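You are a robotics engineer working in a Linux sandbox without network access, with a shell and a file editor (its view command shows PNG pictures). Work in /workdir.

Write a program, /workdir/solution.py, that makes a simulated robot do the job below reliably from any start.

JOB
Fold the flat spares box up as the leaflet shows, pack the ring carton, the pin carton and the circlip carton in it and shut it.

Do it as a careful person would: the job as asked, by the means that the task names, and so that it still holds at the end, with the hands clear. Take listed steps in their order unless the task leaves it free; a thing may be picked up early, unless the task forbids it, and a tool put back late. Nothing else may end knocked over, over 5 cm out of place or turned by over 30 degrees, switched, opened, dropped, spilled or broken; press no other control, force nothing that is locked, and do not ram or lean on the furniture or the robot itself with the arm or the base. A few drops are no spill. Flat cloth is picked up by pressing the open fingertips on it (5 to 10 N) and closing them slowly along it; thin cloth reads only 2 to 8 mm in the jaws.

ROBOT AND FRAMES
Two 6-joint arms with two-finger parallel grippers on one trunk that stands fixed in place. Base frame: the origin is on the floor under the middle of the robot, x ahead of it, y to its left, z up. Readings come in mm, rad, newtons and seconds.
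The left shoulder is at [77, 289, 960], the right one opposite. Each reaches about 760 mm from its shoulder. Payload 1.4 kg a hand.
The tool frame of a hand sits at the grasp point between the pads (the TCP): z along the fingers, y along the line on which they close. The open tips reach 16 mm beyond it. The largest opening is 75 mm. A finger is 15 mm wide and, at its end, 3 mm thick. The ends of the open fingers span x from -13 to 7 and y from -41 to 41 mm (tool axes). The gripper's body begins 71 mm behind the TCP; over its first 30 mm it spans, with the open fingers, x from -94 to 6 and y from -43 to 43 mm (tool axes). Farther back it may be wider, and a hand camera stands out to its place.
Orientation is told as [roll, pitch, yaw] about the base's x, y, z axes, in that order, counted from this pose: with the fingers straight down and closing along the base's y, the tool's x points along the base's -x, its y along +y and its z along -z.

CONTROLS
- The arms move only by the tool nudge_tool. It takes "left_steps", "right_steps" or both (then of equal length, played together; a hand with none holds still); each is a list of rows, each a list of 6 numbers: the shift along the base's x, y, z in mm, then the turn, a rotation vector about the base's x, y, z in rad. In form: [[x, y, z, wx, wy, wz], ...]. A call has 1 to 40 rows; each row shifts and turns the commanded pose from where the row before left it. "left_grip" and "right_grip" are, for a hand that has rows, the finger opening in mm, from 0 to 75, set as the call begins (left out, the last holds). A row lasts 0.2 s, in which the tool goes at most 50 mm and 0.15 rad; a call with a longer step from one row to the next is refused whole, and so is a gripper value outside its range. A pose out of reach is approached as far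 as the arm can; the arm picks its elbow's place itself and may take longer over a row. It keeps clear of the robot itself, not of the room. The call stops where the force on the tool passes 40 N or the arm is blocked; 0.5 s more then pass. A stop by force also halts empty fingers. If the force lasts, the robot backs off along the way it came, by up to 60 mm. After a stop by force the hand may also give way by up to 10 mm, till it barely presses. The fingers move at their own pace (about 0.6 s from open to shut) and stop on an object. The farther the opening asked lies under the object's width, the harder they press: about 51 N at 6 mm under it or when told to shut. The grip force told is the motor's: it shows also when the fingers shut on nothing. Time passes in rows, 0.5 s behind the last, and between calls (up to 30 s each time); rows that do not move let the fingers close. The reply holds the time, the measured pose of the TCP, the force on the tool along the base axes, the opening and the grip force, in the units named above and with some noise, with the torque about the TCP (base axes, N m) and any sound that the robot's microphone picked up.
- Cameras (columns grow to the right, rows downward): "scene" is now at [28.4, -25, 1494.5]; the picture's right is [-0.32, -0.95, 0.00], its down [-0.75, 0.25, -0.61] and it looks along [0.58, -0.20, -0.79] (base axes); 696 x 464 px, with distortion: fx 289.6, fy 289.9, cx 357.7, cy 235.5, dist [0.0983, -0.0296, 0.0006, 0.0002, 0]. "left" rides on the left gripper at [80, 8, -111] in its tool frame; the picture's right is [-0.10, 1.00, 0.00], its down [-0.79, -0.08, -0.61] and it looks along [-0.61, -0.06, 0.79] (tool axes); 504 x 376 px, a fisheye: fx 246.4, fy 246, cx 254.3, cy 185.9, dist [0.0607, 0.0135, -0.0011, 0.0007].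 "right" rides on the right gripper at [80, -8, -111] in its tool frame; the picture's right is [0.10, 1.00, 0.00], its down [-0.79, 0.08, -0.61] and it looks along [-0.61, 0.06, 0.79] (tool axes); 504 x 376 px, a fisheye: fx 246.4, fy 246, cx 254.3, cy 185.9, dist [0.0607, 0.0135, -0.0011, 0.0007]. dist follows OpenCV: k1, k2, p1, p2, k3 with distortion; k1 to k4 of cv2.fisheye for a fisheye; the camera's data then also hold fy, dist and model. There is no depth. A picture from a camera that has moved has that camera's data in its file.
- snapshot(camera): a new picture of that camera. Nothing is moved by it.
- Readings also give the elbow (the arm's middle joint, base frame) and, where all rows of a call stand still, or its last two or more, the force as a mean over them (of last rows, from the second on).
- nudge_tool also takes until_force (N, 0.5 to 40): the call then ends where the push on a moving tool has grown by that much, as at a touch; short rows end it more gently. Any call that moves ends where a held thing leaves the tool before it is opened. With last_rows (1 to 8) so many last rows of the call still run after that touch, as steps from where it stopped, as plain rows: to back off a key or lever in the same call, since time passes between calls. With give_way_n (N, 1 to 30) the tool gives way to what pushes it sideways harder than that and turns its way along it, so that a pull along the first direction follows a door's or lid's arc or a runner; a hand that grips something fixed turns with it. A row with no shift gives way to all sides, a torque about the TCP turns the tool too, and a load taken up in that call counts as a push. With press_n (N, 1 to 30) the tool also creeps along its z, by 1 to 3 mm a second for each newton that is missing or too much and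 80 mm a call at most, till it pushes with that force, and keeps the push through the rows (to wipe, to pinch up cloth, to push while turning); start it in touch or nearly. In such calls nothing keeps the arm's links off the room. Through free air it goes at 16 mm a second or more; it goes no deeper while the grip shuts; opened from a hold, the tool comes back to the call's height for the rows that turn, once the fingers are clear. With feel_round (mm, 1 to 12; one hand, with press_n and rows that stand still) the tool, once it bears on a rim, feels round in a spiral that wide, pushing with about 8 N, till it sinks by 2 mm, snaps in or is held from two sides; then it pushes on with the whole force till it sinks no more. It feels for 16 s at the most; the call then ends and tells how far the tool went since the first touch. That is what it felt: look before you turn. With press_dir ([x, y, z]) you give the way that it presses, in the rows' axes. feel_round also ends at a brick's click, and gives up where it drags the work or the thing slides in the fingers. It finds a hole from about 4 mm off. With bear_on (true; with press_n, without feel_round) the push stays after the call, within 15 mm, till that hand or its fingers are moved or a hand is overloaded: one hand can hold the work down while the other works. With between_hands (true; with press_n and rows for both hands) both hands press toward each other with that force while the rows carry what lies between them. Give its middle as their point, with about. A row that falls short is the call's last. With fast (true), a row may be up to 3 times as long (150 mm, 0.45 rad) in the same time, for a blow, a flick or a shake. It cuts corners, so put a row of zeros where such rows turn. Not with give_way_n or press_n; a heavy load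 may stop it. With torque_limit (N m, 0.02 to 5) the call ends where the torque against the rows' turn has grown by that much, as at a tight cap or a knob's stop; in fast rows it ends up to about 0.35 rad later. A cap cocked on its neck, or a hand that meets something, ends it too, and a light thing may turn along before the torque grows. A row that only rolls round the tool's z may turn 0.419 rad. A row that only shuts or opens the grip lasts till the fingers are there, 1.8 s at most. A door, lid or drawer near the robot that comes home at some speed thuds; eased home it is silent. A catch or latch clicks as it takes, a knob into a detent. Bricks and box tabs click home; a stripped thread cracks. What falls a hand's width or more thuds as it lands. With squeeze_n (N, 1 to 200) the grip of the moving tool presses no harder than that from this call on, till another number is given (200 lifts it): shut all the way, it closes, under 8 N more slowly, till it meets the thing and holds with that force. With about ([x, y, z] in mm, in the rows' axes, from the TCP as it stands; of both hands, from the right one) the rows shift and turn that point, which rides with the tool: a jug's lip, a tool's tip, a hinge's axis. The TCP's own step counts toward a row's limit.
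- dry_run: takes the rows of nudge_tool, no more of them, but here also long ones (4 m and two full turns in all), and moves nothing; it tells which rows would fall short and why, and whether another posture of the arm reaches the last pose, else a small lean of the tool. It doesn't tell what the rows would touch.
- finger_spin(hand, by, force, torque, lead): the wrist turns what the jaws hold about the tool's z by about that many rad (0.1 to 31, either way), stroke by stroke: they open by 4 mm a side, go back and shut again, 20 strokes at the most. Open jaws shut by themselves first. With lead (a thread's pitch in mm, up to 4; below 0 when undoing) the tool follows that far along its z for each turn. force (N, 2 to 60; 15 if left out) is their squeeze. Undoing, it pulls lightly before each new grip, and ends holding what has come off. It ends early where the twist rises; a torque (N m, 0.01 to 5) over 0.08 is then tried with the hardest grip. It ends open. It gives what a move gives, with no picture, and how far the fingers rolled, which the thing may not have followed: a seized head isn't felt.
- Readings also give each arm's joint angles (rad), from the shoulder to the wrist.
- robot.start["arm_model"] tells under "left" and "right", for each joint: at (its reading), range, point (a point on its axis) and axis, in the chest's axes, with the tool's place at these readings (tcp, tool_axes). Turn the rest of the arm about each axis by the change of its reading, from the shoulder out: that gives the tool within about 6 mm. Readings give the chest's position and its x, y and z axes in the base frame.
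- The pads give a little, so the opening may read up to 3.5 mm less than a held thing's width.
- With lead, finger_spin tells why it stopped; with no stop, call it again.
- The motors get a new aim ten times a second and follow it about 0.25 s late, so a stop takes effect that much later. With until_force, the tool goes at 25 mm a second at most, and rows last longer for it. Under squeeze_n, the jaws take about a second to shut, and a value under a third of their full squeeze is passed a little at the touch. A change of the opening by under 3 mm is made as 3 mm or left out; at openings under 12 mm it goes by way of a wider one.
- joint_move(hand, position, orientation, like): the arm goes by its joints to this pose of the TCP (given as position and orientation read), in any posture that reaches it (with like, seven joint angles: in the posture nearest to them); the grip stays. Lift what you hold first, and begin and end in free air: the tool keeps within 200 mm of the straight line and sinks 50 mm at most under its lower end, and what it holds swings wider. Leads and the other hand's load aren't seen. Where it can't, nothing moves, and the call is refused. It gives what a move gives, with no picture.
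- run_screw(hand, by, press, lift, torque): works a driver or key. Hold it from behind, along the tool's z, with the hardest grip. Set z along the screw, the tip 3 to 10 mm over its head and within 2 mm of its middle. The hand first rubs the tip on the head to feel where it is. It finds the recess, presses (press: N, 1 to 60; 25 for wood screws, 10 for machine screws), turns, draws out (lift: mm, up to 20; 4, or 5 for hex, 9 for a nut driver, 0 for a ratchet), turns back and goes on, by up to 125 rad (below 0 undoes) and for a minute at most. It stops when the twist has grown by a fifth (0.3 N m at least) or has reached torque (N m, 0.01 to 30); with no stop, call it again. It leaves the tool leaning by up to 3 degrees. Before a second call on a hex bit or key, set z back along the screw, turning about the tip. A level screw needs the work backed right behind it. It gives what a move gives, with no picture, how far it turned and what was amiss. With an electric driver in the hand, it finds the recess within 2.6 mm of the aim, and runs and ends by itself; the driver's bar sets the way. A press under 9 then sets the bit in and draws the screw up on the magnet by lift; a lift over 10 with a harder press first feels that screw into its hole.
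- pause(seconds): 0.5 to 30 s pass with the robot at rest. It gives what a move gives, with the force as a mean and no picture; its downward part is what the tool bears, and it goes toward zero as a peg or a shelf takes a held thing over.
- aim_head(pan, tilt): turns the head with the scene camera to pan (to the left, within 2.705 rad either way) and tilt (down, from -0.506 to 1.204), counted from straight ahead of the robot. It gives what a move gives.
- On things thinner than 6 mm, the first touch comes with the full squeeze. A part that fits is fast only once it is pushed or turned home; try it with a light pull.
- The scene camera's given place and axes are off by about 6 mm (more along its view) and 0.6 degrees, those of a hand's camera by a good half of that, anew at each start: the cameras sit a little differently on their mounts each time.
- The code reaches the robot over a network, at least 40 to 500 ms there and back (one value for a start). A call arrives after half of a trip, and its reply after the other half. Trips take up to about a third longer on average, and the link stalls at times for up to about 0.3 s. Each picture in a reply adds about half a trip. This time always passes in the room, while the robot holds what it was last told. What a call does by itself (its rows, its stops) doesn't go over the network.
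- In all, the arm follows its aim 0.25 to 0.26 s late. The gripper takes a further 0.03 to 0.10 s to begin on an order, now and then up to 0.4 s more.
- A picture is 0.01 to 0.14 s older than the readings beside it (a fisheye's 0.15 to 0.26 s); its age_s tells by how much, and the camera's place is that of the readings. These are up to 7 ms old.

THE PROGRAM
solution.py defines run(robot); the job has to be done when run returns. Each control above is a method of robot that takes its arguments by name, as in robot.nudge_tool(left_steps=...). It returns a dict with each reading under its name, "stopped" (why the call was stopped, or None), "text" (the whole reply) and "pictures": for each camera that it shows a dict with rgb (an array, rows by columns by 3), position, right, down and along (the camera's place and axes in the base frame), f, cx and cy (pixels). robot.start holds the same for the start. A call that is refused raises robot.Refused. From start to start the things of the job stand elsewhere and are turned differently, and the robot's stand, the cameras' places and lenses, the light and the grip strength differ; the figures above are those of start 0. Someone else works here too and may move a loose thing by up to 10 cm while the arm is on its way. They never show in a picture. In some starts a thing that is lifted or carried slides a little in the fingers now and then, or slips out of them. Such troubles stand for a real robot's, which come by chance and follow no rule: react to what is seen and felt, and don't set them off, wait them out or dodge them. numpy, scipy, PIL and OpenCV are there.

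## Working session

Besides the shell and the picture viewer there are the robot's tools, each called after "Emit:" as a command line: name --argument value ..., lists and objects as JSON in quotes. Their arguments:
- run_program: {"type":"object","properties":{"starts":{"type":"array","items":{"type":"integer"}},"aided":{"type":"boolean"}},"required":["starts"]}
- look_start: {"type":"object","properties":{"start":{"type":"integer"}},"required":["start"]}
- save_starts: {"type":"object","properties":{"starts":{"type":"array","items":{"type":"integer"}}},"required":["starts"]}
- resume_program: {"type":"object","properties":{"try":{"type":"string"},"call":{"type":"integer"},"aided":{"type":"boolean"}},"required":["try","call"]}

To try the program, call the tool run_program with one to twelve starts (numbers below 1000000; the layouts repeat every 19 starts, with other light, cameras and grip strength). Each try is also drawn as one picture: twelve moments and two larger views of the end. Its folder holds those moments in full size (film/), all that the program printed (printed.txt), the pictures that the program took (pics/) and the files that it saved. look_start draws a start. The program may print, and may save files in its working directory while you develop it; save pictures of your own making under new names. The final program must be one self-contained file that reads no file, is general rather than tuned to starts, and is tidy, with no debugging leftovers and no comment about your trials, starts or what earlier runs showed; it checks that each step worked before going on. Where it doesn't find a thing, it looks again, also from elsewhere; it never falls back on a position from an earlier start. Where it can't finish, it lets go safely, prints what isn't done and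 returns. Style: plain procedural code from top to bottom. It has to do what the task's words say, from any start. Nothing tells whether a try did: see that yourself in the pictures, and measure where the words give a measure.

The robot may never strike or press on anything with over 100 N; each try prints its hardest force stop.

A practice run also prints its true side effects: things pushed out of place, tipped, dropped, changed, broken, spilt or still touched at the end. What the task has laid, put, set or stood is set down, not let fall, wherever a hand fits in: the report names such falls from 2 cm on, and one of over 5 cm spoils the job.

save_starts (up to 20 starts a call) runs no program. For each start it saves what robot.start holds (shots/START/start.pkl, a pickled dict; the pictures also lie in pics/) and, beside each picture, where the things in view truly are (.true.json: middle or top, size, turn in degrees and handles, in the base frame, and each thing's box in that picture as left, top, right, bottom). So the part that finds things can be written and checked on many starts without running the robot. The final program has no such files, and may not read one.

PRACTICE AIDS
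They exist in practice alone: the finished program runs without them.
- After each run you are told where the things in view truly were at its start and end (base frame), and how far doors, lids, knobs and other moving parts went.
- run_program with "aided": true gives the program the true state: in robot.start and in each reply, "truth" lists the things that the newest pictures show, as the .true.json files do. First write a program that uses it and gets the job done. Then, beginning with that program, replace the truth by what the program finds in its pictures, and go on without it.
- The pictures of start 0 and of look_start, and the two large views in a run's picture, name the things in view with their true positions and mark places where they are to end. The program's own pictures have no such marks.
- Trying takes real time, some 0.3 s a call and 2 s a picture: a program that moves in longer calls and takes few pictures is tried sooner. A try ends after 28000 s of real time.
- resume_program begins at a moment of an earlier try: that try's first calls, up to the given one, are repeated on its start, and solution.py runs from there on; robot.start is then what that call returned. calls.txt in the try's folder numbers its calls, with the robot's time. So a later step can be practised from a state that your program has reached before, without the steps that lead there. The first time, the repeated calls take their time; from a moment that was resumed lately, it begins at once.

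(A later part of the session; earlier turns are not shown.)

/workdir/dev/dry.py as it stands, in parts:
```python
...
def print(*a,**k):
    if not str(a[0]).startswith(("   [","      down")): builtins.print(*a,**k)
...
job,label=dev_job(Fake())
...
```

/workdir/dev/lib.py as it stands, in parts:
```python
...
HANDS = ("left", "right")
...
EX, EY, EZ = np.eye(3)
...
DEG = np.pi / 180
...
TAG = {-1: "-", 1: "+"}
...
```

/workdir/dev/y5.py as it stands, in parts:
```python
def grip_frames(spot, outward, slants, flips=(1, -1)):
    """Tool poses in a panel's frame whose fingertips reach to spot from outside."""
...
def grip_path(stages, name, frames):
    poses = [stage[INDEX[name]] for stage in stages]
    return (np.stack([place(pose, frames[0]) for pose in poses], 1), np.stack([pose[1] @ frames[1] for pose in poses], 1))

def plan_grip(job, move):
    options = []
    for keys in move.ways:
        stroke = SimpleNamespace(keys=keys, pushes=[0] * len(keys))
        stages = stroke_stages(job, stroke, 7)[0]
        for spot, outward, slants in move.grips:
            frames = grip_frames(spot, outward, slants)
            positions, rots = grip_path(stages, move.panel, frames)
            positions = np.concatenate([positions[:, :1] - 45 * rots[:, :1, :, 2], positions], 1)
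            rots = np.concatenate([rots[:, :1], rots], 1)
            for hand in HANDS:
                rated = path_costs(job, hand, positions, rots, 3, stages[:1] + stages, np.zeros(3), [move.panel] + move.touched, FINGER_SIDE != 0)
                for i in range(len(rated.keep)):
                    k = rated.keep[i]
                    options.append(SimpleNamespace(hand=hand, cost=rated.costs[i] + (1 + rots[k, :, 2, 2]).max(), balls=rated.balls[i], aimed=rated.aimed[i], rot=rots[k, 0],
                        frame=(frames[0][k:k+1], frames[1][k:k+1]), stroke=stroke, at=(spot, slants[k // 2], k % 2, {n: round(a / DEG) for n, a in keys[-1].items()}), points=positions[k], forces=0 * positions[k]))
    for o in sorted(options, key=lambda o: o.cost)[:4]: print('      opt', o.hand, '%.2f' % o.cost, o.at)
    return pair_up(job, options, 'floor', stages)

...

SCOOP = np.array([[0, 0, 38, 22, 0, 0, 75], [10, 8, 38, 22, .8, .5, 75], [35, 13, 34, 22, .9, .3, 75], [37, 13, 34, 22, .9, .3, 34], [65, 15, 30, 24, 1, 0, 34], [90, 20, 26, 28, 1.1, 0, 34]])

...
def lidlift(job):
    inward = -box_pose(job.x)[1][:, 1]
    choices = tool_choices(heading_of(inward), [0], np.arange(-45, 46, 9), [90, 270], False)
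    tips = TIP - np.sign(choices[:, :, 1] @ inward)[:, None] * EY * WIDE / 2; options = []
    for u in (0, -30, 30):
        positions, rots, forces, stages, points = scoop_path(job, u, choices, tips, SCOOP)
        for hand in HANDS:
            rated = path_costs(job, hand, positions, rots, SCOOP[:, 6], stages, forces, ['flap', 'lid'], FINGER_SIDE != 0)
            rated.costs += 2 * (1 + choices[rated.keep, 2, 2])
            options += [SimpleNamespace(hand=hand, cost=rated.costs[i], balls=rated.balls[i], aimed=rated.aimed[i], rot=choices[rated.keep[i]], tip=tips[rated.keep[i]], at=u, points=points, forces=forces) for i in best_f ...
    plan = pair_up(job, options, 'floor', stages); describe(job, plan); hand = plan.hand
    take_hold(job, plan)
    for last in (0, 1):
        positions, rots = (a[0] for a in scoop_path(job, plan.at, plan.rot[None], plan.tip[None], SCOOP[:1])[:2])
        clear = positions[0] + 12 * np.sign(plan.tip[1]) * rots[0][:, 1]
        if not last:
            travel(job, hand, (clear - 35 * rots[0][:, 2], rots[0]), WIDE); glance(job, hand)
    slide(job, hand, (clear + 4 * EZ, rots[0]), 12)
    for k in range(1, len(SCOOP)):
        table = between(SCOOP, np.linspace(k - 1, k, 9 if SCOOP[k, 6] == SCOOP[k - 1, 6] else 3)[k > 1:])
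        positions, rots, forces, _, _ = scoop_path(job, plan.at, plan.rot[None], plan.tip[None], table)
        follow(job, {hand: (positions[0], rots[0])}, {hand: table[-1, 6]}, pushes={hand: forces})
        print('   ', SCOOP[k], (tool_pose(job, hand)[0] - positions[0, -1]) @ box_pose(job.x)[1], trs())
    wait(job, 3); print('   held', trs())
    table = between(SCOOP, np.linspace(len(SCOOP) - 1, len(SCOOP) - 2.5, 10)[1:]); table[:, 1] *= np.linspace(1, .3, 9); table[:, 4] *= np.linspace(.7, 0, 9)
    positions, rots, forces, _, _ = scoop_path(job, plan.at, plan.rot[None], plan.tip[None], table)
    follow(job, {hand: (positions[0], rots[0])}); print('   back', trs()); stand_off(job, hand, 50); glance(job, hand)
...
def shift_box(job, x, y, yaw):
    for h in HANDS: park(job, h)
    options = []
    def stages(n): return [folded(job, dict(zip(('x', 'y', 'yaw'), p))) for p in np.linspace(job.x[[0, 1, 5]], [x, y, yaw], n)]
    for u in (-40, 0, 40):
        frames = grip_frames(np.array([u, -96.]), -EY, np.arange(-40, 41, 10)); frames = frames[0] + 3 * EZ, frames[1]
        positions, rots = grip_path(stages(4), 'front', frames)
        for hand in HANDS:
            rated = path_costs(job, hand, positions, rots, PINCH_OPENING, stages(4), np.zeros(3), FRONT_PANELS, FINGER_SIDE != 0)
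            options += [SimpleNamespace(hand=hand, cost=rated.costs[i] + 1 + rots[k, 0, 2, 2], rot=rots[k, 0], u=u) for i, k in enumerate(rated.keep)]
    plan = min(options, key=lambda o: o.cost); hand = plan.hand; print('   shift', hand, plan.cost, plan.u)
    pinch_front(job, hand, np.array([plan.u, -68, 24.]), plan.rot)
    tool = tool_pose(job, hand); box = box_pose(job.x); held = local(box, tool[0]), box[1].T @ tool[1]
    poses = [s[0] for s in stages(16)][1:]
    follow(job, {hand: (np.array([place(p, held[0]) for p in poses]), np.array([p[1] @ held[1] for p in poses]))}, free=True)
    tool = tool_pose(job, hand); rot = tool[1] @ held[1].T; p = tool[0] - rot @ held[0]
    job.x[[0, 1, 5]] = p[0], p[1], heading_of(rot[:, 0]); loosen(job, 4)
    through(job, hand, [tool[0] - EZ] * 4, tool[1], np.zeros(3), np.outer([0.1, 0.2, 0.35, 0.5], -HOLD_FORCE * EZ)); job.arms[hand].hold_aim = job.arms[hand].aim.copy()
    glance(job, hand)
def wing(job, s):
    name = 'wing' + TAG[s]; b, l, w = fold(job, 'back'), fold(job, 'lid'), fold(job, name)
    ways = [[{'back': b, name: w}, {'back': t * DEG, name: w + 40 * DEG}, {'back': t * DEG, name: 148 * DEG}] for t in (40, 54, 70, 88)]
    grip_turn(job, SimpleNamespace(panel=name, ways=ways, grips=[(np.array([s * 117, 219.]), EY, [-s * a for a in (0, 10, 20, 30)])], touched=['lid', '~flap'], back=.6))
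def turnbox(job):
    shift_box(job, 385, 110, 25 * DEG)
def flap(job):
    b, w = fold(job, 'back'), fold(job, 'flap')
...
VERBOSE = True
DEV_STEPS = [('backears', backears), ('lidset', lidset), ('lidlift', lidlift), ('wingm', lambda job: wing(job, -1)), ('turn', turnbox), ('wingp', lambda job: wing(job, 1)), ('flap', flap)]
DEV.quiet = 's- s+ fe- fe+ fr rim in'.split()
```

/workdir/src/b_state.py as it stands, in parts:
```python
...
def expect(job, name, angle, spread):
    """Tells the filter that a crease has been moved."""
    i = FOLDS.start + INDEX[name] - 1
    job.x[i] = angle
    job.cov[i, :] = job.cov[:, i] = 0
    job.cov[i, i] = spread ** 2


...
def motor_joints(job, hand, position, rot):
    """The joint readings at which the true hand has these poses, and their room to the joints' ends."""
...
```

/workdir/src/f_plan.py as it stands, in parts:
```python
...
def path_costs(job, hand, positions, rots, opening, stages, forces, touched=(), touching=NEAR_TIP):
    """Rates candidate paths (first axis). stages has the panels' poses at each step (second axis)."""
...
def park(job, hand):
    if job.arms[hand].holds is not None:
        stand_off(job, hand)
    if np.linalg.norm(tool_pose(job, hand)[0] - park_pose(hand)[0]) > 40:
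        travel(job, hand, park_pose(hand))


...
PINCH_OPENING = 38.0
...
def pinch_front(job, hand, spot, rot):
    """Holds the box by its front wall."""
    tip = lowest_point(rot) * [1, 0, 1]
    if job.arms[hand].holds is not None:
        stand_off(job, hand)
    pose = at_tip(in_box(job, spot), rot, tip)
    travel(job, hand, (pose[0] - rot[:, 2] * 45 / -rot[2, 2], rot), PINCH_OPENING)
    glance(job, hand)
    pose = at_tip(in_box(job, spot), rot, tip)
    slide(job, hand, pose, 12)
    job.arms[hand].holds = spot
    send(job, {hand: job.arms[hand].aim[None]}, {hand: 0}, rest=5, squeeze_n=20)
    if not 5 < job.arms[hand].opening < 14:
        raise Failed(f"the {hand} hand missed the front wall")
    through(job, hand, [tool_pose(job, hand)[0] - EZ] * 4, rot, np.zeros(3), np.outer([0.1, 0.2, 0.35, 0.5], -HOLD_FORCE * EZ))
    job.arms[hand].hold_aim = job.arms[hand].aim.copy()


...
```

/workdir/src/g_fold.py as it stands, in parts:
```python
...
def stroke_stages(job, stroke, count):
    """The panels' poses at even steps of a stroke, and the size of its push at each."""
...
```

```bash
cd /workdir && python3 dev/dry.py "
expect(job,'lid',15*DEG,.01)
for b,l in ((0,15),(60,28),(90,15),(90,25),(90,35)):
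    st=[present_panels(job),folded(job,dict(back=b*DEG,lid=l*DEG))]
    h=hold_choices(job,'right','floor',st); k=h.costs.argmin(); g=card_gaps(st[1],h.balls[k],(),FINGER_SIDE!=0)
    print(b,l,'%.2f'%h.costs[k],h.spots[k],h.rots[k][:,2]*100,h.rots[k][:,0]*100,g.min(),g.argmin(),len(g),local(box_pose(job.x),h.balls[k,g.argmin()]))
DEV_STEPS[:]=[]" 2>&1 | tail -20
```

```text
0 15 0.00 [-32.  -20.    1.5] [0. 0. 0.] [0. 0. 0.] 24.54208532505716 41 71 [-26.2 -32.6  71.1]
60 28 0.45 [-64.  -20.    1.5] [-19.9  14.7 -96.9] [-89.6 -42.9  11.9] 14.826674081190749 41 71 [-50.5 -40.1  64.8]
90 15 6.78 [ 32.  -20.    1.5] [-26.9  43.6 -85.8] [ 68.9 -53.6 -48.8] 2.995387398378792 20 71 [ 37.8 -52.2  61.2]
90 25 10.06 [ 64.  -20.    1.5] [-26.9  43.6 -85.8] [ 68.9 -53.6 -48.8] 2.995387398378732 20 71 [ 69.8 -52.2  61.2]
90 35 53.73 [-64.  -40.    1.5] [ 23.2  31.3 -92.1] [ -9.6 -93.5 -34.2] -9.646167752736552 44 71 [-104.4   14.4  112.4]
```

```bash
cd /workdir && sed -i "s/plan = pair_up(job, options, 'floor', stages); describe/plan = pair_up(job, options, 'front', stages); describe/; s/return pair_up(job, options, 'floor', stages)/return pair_up(job, options, 'front', stages)/" dev/y5.py && sed -i 's/rest=5, squeeze_n=20)/rest=5, squeeze_n=32)/' src/f_plan.py && ./build.py y5 056_start4 lidlift && python3 dev/dry.py "
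def a(job): expect(job,'lid',15*DEG,.01)
def b(job): expect(job,'back',55*DEG,.01); expect(job,'lid',20*DEG,.01)
def c(job): expect(job,'wing-',85*DEG,.01)
def d(job): expect(job,'wing+',85*DEG,.01)
S=DEV_STEPS; a(job); S.insert(3,('b',b)); S.insert(5,('c',c)); S.insert(8,('d',d))" 2>&1 | grep -v '^    \[' | tail -40;  ./build.py y5 049_start4 lidlift lidset
```

```text
resume 056_start4 call 365
--- lidlift
Traceback (most recent call last):
  File "/workdir/dev/dry.py", line 52, in <module>
    label=None; print('---',name); step(job)
                                   ~~~~^^^^^
  File "solution.py", line 1885, in lidlift
  File "solution.py", line 1280, in pair_up
Failed: the hands cannot both get at the box
resume 049_start4 call 349
```

```bash
cd /workdir && ./build.py y5 056_start4 lidlift && python3 dev/dry.py "expect(job,'lid',15*DEG,.01); pairs(); DEV_STEPS[:]=DEV_STEPS[:3]
for b,l in ((0,15),(60,28),(90,15),(90,25),(90,35)):
    st=[present_panels(job),folded(job,dict(back=b*DEG,lid=l*DEG))]
    h=hold_choices(job,'right','front',st); k=h.costs.argmin(); g=card_gaps(st[1],h.balls[k],FRONT_PANELS,FINGER_SIDE!=0)
    print(b,l,'%.2f'%h.costs[k],h.spots[k],h.rots[k][:,2]*100,h.rots[k][:,0]*100,g.min(),g.argmin(),len(g),local(box_pose(job.x),h.balls[k,g.argmin()]))" 2>&1 | tail -20
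```

```text
resume 056_start4 call 365
0 15 0.40 [-25. -68.  24.] [   0.    0. -100.] [-100.    -2.1    0. ] 50.29817744948082 52 71 [-29. -68. 119.]
60 28 0.40 [-25. -68.  24.] [   0.    0. -100.] [-100.    -2.1    0. ] 50.29817744948082 52 71 [-29. -68. 119.]
90 15 0.65 [ 50. -68.  24.] [ 17.4   0.4 -98.5] [-98.5  -2.1 -17.4] 18.19712096543019 11 71 [ 77.2 -43.2  65.4]
90 25 15.91 [ 50. -68.  24.] [ 34.2   0.7 -94. ] [-93.9  -2.  -34.2] -0.4530848373537495 60 71 [ 84.    0.3 237. ]
90 35 3.60 [ 50. -68.  24.] [ 34.2   0.7 -94. ] [-93.9  -2.  -34.2] 3.333379973652079 55 71 [ 40.2 -68.  197.1]
--- lidlift
     left 0.02 n 20 best hold 40.9 strain 0.0 gap -18 -4 [  0. -68.  24.] min hold 8.6
     left 0.02 n 20 best hold 17.5 strain 0.0 gap -28 -22 [ 50. -68.  24.] min hold 8.6
     left 0.02 n 20 best hold 40.9 strain 0.0 gap -7 21 [  0. -68.  24.] min hold 8.6
Traceback (most recent call last):
  File "/workdir/dev/dry.py", line 52, in <module>
    label=None; print('---',name); step(job)
                                   ~~~~^^^^^
  File "solution.py", line 1885, in lidlift
  File "/workdir/dev/dry.py", line 47, in pu
    return _pu(job,options,support,stages)
  File "solution.py", line 1280, in pair_up
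Failed: the hands cannot both get at the box
```

```bash
cd /workdir && sed -i "s/\[65, 15, 30, 24, 1, 0, 34\], \[90, 20, 26, 28, 1.1, 0, 34\]/[60, 12, 32, 24, 1, 0, 34], [78, 12, 30, 26, 1.1, 0, 34]/" dev/y5.py && ./build.py y5 056_start4 lidlift && cat > /tmp/d1.py <<'E'
def a(job): expect(job,'lid',15*DEG,.01)
def b(job): expect(job,'back',45*DEG,.01); expect(job,'lid',20*DEG,.01)
def c(job): expect(job,'wing-',85*DEG,.01)
def d(job): expect(job,'wing+',85*DEG,.01)
S=DEV_STEPS; a(job); S.insert(3,('b',b)); S.insert(5,('c',c)); S.insert(8,('d',d))
E
python3 dev/dry.py "$(cat /tmp/d1.py)" 2>&1 | grep -v '^    \[' | tail -40;  ./build.py y5 049_start4 lidlift lidset
```

```text
resume 056_start4 call 365
--- lidlift
   plan left cost 0.02 total 0.88 at -30 z [ 16.  -0. -99.] x [-99.  -0. -16.] hold [ 50. -68.] [ 17.  -0. -98.]
   held 
   back 
--- b
--- wingm
Traceback (most recent call last):
  File "/workdir/dev/dry.py", line 52, in <module>
    label=None; print('---',name); step(job)
                                   ~~~~^^^^^
  File "solution.py", line 1937, in <lambda>
  File "solution.py", line 1929, in wing
  File "solution.py", line 1838, in grip_turn
  File "solution.py", line 1835, in plan_grip
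  File "solution.py", line 1280, in pair_up
Failed: the hands cannot both get at the box
resume 049_start4 call 349
```

```bash
cd /workdir && ./build.py y5 056_start4 lidlift wingm && python3 dev/dry.py "expect(job,'back',45*DEG,.01); expect(job,'lid',20*DEG,.01); explain('left',4); pairs()" 2>&1 | grep -v '^    \[' | tail -40
```

```text
resume 056_start4 call 365
--- wingm
left 0 []
left 1 room [ 34.  55.  55.  54.  54.  54.  31. -10.] room gaps [28.2 43.1 34.3 52.2 70.8 58.4 50.2 54.8] card [70. 34. 34. 34. 34. 34. 34. 34.]
left 3 room [ 47.  65.  66.  66.  61.  54.  21. -15.] room gaps [28.9 52.6 44.1 65.4 79.6 70.8 69.5 76.1] card [85.  40.7 41.8 41.6 45.  45.  42.9 40.9]
left 5 room [ 58.  50.  51.  57.  65.  47.  11. -20.] room gaps [33.9 37.7 52.4 62.1 80.7 84.3 88.4 91.7] card [79.  36.7 41.4 44.6 49.1 50.8 44.1 36.8]
left 0 []
left 1 room [ 34.  55.  55.  55.  55.  39.  -5. -47.] room gaps [28.2 43.1 43.9 84.9 94.5 81.1 74.7 75.4] card [70. 34. 34. 34. 34. 34. 34. 34.]
left 3 room [ 47.  65.  66.  63.  56.  26. -11. -51.] room gaps [28.9 52.6 55.5 82.2 93.4 95.2 91.6 91. ] card [85.  40.7 41.8 41.6 45.  45.  42.9 40.9]
left 5 room [ 58.  50.  54.  64.  54.  13. -20. -55.] room gaps [ 33.9  37.7  66.5  78.2  91.9 103.9 104.4 106.3] card [79.  36.7 41.4 44.6 49.1 50.8 44.1 36.8]
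left 0 []
left 0 room [-65. -76. -27.  47.  48.  47.  46.  46.] room gaps [65.9 28.7 58.2 69.  89.5 96.9 83.  64.8] card [86.9 41.9 42.3 41.9 44.2 45.6 42.1 41.9]
left 2 room [-63. -80. -11.  50.  44.  37.  31.  28.] room gaps [50.9 14.  44.4 55.2 78.3 79.7 66.3 55.2] card [80.2 40.2 41.1 41.5 48.6 51.2 43.1 36.3]
left 4 room [-60. -86.   8.  51.  38.  25.  15.  10.] room gaps [36.3 -0.8 29.8 41.  62.1 63.5 43.4 31.5] card [77.9 39.4 40.9 47.1 53.7 57.4 44.4 28.9]
left 0 []
left 0 room [-65. -76.  -2.  31.  30.  28.  27.  26.] room gaps [65.9 28.7 59.7 50.9 64.8 63.6 50.8 55.8] card [86.9 41.9 42.4 41.9 43.9 45.8 42.1 41.9]
left 2 room [-63. -80.  12.  30.  21.  13.   8.   6.] room gaps [50.9 14.  45.  36.2 48.3 40.8 25.7 30.7] card [80.2 40.2 41.3 41.1 48.1 51.5 43.2 36.3]
left 4 room [-60. -86.  26.  28.  12.  -2. -12. -14.] room gaps [36.3 -0.8 29.6 16.4 33.7 18.  -2.5  0. ] card [77.9 39.4 40.4 47.1 52.9 57.8 44.6 28.9]
Traceback (most recent call last):
  File "/workdir/dev/dry.py", line 52, in <module>
    label=None; print('---',name); step(job)
                                   ~~~~^^^^^
  File "solution.py", line 1937, in <lambda>
  File "solution.py", line 1929, in wing
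  File "solution.py", line 1838, in grip_turn
  File "solution.py", line 1835, in plan_grip
  File "/workdir/dev/dry.py", line 47, in pu
    return _pu(job,options,support,stages)
  File "solution.py", line 1280, in pair_up
Failed: the hands cannot both get at the box
```

```bash
cd /workdir && cat > /tmp/d2.py <<'E'
expect(job,'back',45*DEG,.01); expect(job,'lid',20*DEG,.01)
def best(s,x,y,yaw,hand,w0=0,w1=148):
    job.x[[0,1,5]]=x,y,yaw*DEG; name='wing'+TAG[s]; out=-9
    for t in (25,45,60,75):
        keys=[{'back':45*DEG,name:w0*DEG},{'back':t*DEG,name:(w0+40)*DEG},{'back':t*DEG,name:w1*DEG}]
        stages=stroke_stages(job,SimpleNamespace(keys=keys,pushes=[0]*3),7)[0]
        fr=grip_frames(np.array([s*117,219.]),EY,[-s*a for a in (-10,0,10,20,30,40)])
        q,room=motor_joints(job,hand,*grip_path(stages,name,fr))
        room=room.min(1)-9*(np.abs(np.diff(q,axis=1))>1.2).any((1,2))
        out=max(out,room.max())
    return out
yaws=np.arange(-180,180,15)
print(' '*14,''.join('%5d'%a for a in yaws))
for x,y in ((320,50),(380,-30),(380,60),(380,140),(450,0),(450,130),(510,130)):
  for hand in HANDS:
    for s in (-1,1):
        print('%3d %3d %5s %s'%(x,y,hand,TAG[s]),''.join('%5d'%(100*r) if r>0 else '    .' for r in [best(s,x,y,a,hand) for a in yaws]))
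DEV_STEPS[:]=[]
E
time python3 dev/dry.py "$(cat /tmp/d2.py)"
```

```text
                -180 -165 -150 -135 -120 -105  -90  -75  -60  -45  -30  -15    0   15   30   45   60   75   90  105  120  135  150  165
320  50  left -     .    .    .    .    .    .    .    5   13   19   16   26    8   26   56   55   56   28    9    .    .    .    .    .
320  50  left +     .    .    .    .    .    .    .    .    .    .    .    .    7   26   55   58   55   33    8   30   22   23   17    4
320  50 right -    16    .    .    .    .    .    .    .    .    .    .    .    .    .    .    0    2   12    .   16   55   66   72   46
320  50 right +    23    .   10    3    1    .    .    .    .    .    .    .    .    .    .    .    .    .    .   14   42   69   71   60
380 -30  left -     .    .    .    .    .    .    .    .    .    5   13    .    7   38   69   77   54   25    .    .    .    .    .    .
380 -30  left +     .    .    .    .    .    .    .    .    .    .    .    .    .   28   58   76   67   36    0    .   11    3    .    .
380 -30 right -     1    .    .    .    .    .    .    .    .    .    .    .    .    1    5    8   19    .   11   47   63   70   49   19
380 -30 right +     .   13    8    9    2    .    .    .    .    .    .    .    .    .    .    .    .    .   14   39   68   70   63   22
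380  60  left -     .    .    .    .    .    .    .    .    2    2    6   18    .   14   49   58   64   42   16    .    .    .    .    .
380  60  left +     1    .    .    .    .    .    .    .    .    .    .    .    .   15   44   66   61   55   16    .   21    8    6    2
380  60 right -     1    .    .    .    .    .    .    .    .    .    .    .    .    .    .    .    2    .    .   35   69   81   64   34
380  60 right +    12    .    8    2    .    .    .    .    .    .    .    .    .    .    .    .    .    .    .   17   50   85   76   50
380 140  left -     .    .    .    .    .    .    .    .    4   13   17   13   25   13   21   52   57   58   29   11    .    .    .    .
380 140  left +     9    .    .    .    .    .    .    .    .    .    .    .    .    7   26   50   61   55   38   10   28   26   24   16
380 140 right -     2    .    .    .    .    .    .    .    .    .    .    .    .    .    .    .    .    .    .    9   58   85   81   46
380 140 right +    19    .    .    .    .    .    .    .    .    .    .    .    .    .    .    .    .    .    .    .   40   74   78   67
450   0  left -     .    .    .    .    .    .    .    .    .    .    .    .    .   23   62   77   73   38    7    .    .    .    .    .
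450   0  left +     .    .    .    .    .    .    .    .    .    .    .    .    .   12   43   78   78   62   18    .    .    .    .    .
450   0 right -     .    .    .    .    .    .    .    .    .    .    .    .    .    .    .    .    .    .   21   62   77   75   41    9
450   0 right +     .    .    .    .    .    .    .    .    .    .    .    .    .    .    .    .    .    .   10   40   75   78   63   22
450 130  left -     .    .    .    .    .    .    .    .    .    .    .    1    9    .   20   57   67   66   40   10    .    .    .    .
450 130  left +     0    .    .    .    .    .    .    .    .    .    .    .    .    .   19   48   68   64   53   14    .   16    6    3
450 130 right -     .    .    .    .    .    .    .    .    .    .    .    .    .    .    .    .    .    .    .   25   70   82   68   29
450 130 right +     .    .    .    .    .    .    .    .    .    .    .    .    .    .    .    .    .    .    .   13   56   84   79   42
510 130  left -     .    .    .    .    .    .    .    .    .    .    .    .    0    .   18   55   73   77   42   10    .    .    .    .
510 130  left +     .    .    .    .    .    .    .    .    .    .    .    .    .    .    8   38   72   77   64   27    .    .    .    .
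510 130 right -     .    .    .    .    .    .    .    .    .    .    .    .    .    .    .    .    .    .    .   33   70   81   55    .
510 130 right +     .    .    .    .    .    .    .    .    .    .    .    .    .    .    .    .    .    .    .   19   66   85   68   26
real	0m7.174s
user	0m6.455s
sys	0m0.166s
```

```bash
cd /workdir && python3 - <<'E'
s=open('dev/y5.py').read()
s=s.replace("for t in (40, 54, 70, 88)]","for t in (45, 60, 75)]")
s=s.replace("""def turnbox(job):
    shift_box(job, 385, 110, 25 * DEG)
""","")
a=s.index("DEV_STEPS = "); b=s.index("DEV.quiet")
s=s[:a]+"""DEV_STEPS = [('backears', backears), ('lidset', lidset), ('lidlift', lidlift), ('turn', lambda job: shift_box(job, 425, 130, 50 * DEG)), ('wingm', lambda job: wing(job, -1)), ('wingp', lambda job: wing(job, 1)),
   ('turn2', lambda job: shift_box(job, 400, 100, 10 * DEG)), ('flap', flap)]
"""+s[b:]
s=s.replace("""    for h in HANDS: park(job, h)
""","""    park(job, 'left')
""")
open('dev/y5.py','w').write(s)
E
./build.py y5 056_start4 lidlift && cat > /tmp/d1.py <<'E'
def a(job): expect(job,'lid',15*DEG,.01)
def b(job): expect(job,'back',45*DEG,.01); expect(job,'lid',20*DEG,.01)
def c(job): expect(job,'wing-',85*DEG,.01)
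def d(job): expect(job,'wing+',85*DEG,.01)
S=DEV_STEPS; a(job); S.insert(3,('b',b)); S.insert(6,('c',c)); S.insert(8,('d',d))
E
python3 dev/dry.py "$(cat /tmp/d1.py)" 2>&1 | grep -v '^    \[' | tail -40;  ./build.py y5 049_start4 lidlift lidset
```

```text
resume 056_start4 call 365
--- lidlift
   plan left cost 0.02 total 0.88 at -30 z [ 16.  -0. -99.] x [-99.  -0. -16.] hold [ 50. -68.] [ 17.  -0. -98.]
   held 
   back 
--- b
--- turn
   shift left 3.808012302686237e-05 -40
--- wingm
      opt left 0.57 (array([-117.,  219.]), 0, np.int64(0), {'back': 45, 'wing-': 148})
      opt left 0.57 (array([-117.,  219.]), 0, np.int64(0), {'back': 60, 'wing-': 148})
      opt left 0.66 (array([-117.,  219.]), 0, np.int64(0), {'back': 75, 'wing-': 148})
      opt left 1.36 (array([-117.,  219.]), 10, np.int64(0), {'back': 45, 'wing-': 148})
   plan left cost 0.57 total 1.03 at (array([-117.,  219.]), 0, np.int64(0), {'back': 45, 'wing-': 148}) z [ -0. -42. -91.] x [100.   0.  -0.] hold [-50. -68.] [ 34.  -0. -94.]
   grip 8 
   held 
   back 
--- c
--- wingp
      opt left 0.09 (array([117., 219.]), 0, np.int64(1), {'back': 60, 'wing+': 148})
      opt left 0.09 (array([117., 219.]), 0, np.int64(1), {'back': 45, 'wing+': 148})
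      opt left 0.11 (array([117., 219.]), -10, np.int64(1), {'back': 45, 'wing+': 148})
      opt left 0.15 (array([117., 219.]), -10, np.int64(1), {'back': 60, 'wing+': 148})
   plan left cost 0.09 total 0.55 at (array([117., 219.]), 0, np.int64(1), {'back': 60, 'wing+': 148}) z [ -0. -42. -91.] x [-100.    1.   -0.] hold [-50. -68.] [ 34.  -0. -94.]
   grip 8 
   held 
   back 
--- d
--- turn2
   shift left 3.808012302686237e-05 -40
--- flap
      opt left 0.97 (array([  0., 272.]), 30, np.int64(1), {'back': 3, 'flap': 137})
      opt left 1.03 (array([-20., 272.]), 15, np.int64(1), {'back': 3, 'flap': 137})
      opt left 1.06 (array([  0., 272.]), 15, np.int64(1), {'back': 3, 'flap': 137})
      opt left 1.69 (array([-20., 272.]), 30, np.int64(1), {'back': 3, 'flap': 137})
   plan left cost 8.31 total 11.92 at (array([ 20., 272.]), 15, np.int64(1), {'back': 3, 'flap': 137}) z [ 26. -39. -88.] x [-97. -10. -24.] hold [-25. -68.] [ 64.  -0. -77.]
   grip 8 
   held 
   back 
resume 049_start4 call 349
```

```bash
cd /workdir && python3 - <<'E'
s=open('dev/y5.py').read()
s=s.replace("""        for hand in HANDS:
            rated = path_costs(job, hand, positions, rots, PINCH_OPENING""","""        for hand in HANDS[1:]:
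            rated = path_costs(job, hand, positions, rots, PINCH_OPENING""")
s=s.replace("    pinch_front(job, hand, np.array([plan.u, -68, 24.]), plan.rot)\n","    if job.arms[hand].holds is None or job.arms[hand].holds[2] < 5: pinch_front(job, hand, np.array([plan.u, -68, 24.]), plan.rot)\n")
open('dev/y5.py','w').write(s)
E
./build.py y5 056_start4 lidlift && python3 dev/dry.py "$(cat /tmp/d1.py)" 2>&1 | grep -v '^    \[\|opt' | tail -40;  ./build.py y5 049_start4 lidlift lidset
```

```text
resume 056_start4 call 365
--- lidlift
   plan left cost 0.02 total 0.88 at -30 z [ 16.  -0. -99.] x [-99.  -0. -16.] hold [ 50. -68.] [ 17.  -0. -98.]
   held 
   back 
--- b
--- turn
   shift right 0.17351102325250078 0
Traceback (most recent call last):
  File "/workdir/dev/dry.py", line 52, in <module>
    label=None; print('---',name); step(job)
                                   ~~~~^^^^^
  File "solution.py", line 1935, in <lambda>
  File "solution.py", line 1921, in shift_box
  File "solution.py", line 778, in follow
Failed: the right hand cannot reach where it is needed
resume 049_start4 call 349
```

Emit:
resume_program --try "049_start4" --call 349 --aided true

```text
start 4: the program ran to its end; ended at 821 s after 35 calls; force stops 0; side effects: kit box front is still touched; kit box inner is still touched; picture: runs/057_start4/film.png
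truly, at the start (base frame, mm): flat spares box middle [372.0, 136.0, 741.0], turned 2.0 degrees; ring carton middle [448.0, -132.0, 749.0], turned 167.0 degrees; flat spares box inside top [372.0, 137.0, 743.0], turned 2.0 degrees; pin carton middle [535.0, -189.0, 750.0], turned -83.0 degrees; circlip carton middle [525.0, -75.0, 749.0], turned -74.0 degrees; flat spares box left side middle [251.0, 132.0, 741.0], turned to 0.0 degrees (shut 90.0, open 0.0); flat spares box left front ear middle [255.0, 34.0, 741.0], turned to -0.0 degrees (shut 90.0, open 0.0); flat spares box front wall middle [375.0, 40.0, 741.0], turned to -0.0 degrees (shut 90.0, open 0.0); flat spares box wall top middle [376.0, 13.0, 741.0], turned to -0.0 degrees (shut 90.0, open 0.0); flat spares box inner wall middle [377.0, -14.0, 741.0], turned to -0.0 degrees (shut 90.0, open 0.0); flat spares box left back ear middle [248.0, 227.0, 741.0], turned to 0.0 degrees (shut 90.0, open 0.0); flat spares box back wall middle [369.0, 231.0, 741.0], turned to -0.0 degrees (shut 90.0, open 0.0); flat spares box right side middle [492.0, 140.0, 741.0], turned to 0.0 degrees (shut 90.0, open 0.0); flat spares box right front ear middle [496.0, 42.0, 741.0], turned to -0.0 degrees (shut 90.0, open 0.0); flat spares box right back ear middle [489.0, 235.0, 741.0], turned to 0.0 degrees (shut 90.0, open 0.0); flat spares box left lid wing middle [255.0, 321.0, 741.0], turned to 0.0 degrees (shut 90.0, open 0.0)
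truly, at the end (base frame, mm): flat spares box middle [373.0, 139.0, 742.0], turned 1.0 degrees; ring carton middle [448.0, -132.0, 749.0], turned 167.0 degrees; flat spares box inside top [372.0, 141.0, 743.0], turned 1.0 degrees; pin carton middle [535.0, -189.0, 750.0], turned -83.0 degrees; circlip carton middle [525.0, -75.0, 749.0], turned -74.0 degrees; flat spares box inner wall middle [374.0, 74.0, 767.0], turned to 98.8 degrees (shut 90.0, open 0.0); flat spares box front wall middle [374.0, 67.0, 766.0], turned to 89.6 degrees (shut 90.0, open 0.0); flat spares box wall top middle [374.0, 70.0, 790.0], turned to 81.7 degrees (shut 90.0, open 0.0); flat spares box right side middle [469.0, 141.0, 766.0], turned to 88.9 degrees (shut 90.0, open 0.0); flat spares box right back ear middle [441.0, 209.0, 766.0], turned to 89.7 degrees (shut 90.0, open 0.0); flat spares box left side middle [276.0, 137.0, 766.0], turned to 88.9 degrees (shut 90.0, open 0.0); flat spares box back wall middle [370.0, 235.0, 742.0], turned to 1.1 degrees (shut 90.0, open 0.0); flat spares box left back ear middle [301.0, 205.0, 766.0], turned to 91.1 degrees (shut 90.0, open 0.0); flat spares box lid flap middle [367.0, 395.0, 811.0], turned to 1.2 degrees (shut 90.0, open 0.0); flat spares box lid middle [368.0, 318.0, 773.0], turned to 25.3 degrees (shut 90.0, open 0.0); flat spares box left lid wing middle [258.0, 318.0, 774.0], turned to 0.0 degrees (shut 90.0, open 0.0)
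truly, parts that move: flat spares box left side turns from 90 (shut) to 0 (open) degrees: 0 at the start, 0 to 88.9 on the way, 88.9 at the end; flat spares box left front ear turns from 90 (shut) to 0 (open) degrees: -0 at the start, -0 to 90 on the way, 89.6 at the end; flat spares box front wall turns from 90 (shut) to 0 (open) degrees: -0 at the start, -0 to 90.5 on the way, 89.6 at the end; flat spares box wall top turns from 90 (shut) to 0 (open) degrees: -0 at the start, -0 to 81.8 on the way, 81.7 at the end; flat spares box inner wall turns from 90 (shut) to 0 (open) degrees: -0 at the start, -0 to 99.2 on the way, 98.8 at the end; flat spares box left back ear turns from 90 (shut) to 0 (open) degrees: 0 at the start, 0 to 91.3 on the way, 91.1 at the end; flat spares box back wall turns from 90 (shut) to 0 (open) degrees: -0 at the start, -0.2 to 15.8 on the way, 1.1 at the end; flat spares box right side turns from 90 (shut) to 0 (open) degrees: 0 at the start, 0 to 88.9 on the way, 88.9 at the end
```

```bash
cd /workdir && ./p "" 200 | grep -v opt
```

```text
== 057_start4
--- lidset at call 349, clock 752
   plan left cost 0.53 total 1.02 at [-40. 292.] z [  0. -10. -99.] x [-100.   -0.   -0.] hold [-32. -20.] [ 12.  16. -98.]
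 355 l 0.95/143 box 379 128 741.4 y0.5 (371 135 y2) be- 91
      down 6 [0.4 0.6 0.6]
      slid True [-1.   0.  -0.5]
      45/45 of 163 off [2.8 0.2 0.3] extra 0.0 be- 91 bk 6 lid 8
      90/90 of 163 off [2.7 0.7 0.2] extra -0.1 be- 91 bk 11 lid 15 flp 3
      134/135 of 163 off [ 2.8 -0.4 -0.4] extra -0.2 be- 91 bk 8 lid 34 flp 4
      163/163 of 163 off [ 3.1 -2.3 -2.6] extra -0.2 be- 91 bk 4 lid 48 flp 4
 365 l 0.90/170 box 377 130 741.0 y1.3 (371 135 y2) be- 91 be+ 90 lid 17
--- lidlift at call 365, clock 786
   plan left cost 0.02 total 1.00 at -30 z [ 16.  -0. -99.] x [-99.  -0. -16.] hold [ 50. -68.] [ 17.  -0. -98.]
 368 r 0.99/96 box 379 131 740.9 y0.9 (371 135 y2) be- 91 be+ 90 lid 17
 373 l 0.91/195 box 379 133 740.8 y1.1 (372 139 y1) be+ 90 lid 17
    [10.   8.  38.  22.   0.8  0.5 75. ] [-0.8 -3.   1.3] be+ 90 lid 33
    [35.  13.  34.  22.   0.9  0.3 75. ] [-0.6  0.2 -0.1] be+ 90 bk 16 lid 54 TILT 2
    [37.  13.  34.  22.   0.9  0.3 34. ] [ 0.9 -0.2  0.3] be+ 90 bk 14 lid 58
    [60. 12. 32. 24.  1.  0. 34.] [ 1.  -3.   2.1] be- 91 be+ 90 lid 25
    [78.  12.  30.  26.   1.1  0.  34. ] [ 0.3 -3.4  3.1] be- 91 be+ 90 lid 25
   held be- 91 be+ 90 lid 25
   back be- 91 be+ 90 lid 25
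 383 l 0.91/226 box 378 134 740.8 y0.8 (372 139 y1) be- 91 be+ 90 lid 25
--- turn at call 383, clock 818
   shift right 0.17159638988859793 0
Traceback (most recent call last):
  File "solution.py", line 1767, in run
    step(job)
    ~~~~^^^^^
  File "solution.py", line 1935, in <lambda>
    DEV_STEPS = [('backears', backears), ('lidset', lidset), ('lidlift', lidlift), ('turn', lambda job: shift_box(job, 425, 130, 50 * DEG)), ('wingm', lambda job: wing(job, -1)), ('wingp', lambda job:
                                                                                                        ~~~~~~~~~^^^^^^^^^^^^^^^^^^^^^^^^^
  File "solution.py", line 1921, in shift_box
    follow(job, {hand: (np.array([place(p, held[0]) for p in poses]), np.array([p[1] @ held[1] for p in poses]))}, free=True)
    ~~~~~~^^^^^^^^^^^^^^^^^^^^^^^^^^^^^^^^^^^^^^^^^^^^^^^^^^^^^^^^^^^^^^^^^^^^^^^^^^^^^^^^^^^^^^^^^^^^^^^^^^^^^^^^^^^^^^^^^^^
  File "solution.py", line 778, in follow
    raise Failed(f"the {hand} hand cannot reach where it is needed")
<run_path>.Failed: the right hand cannot reach where it is needed
```

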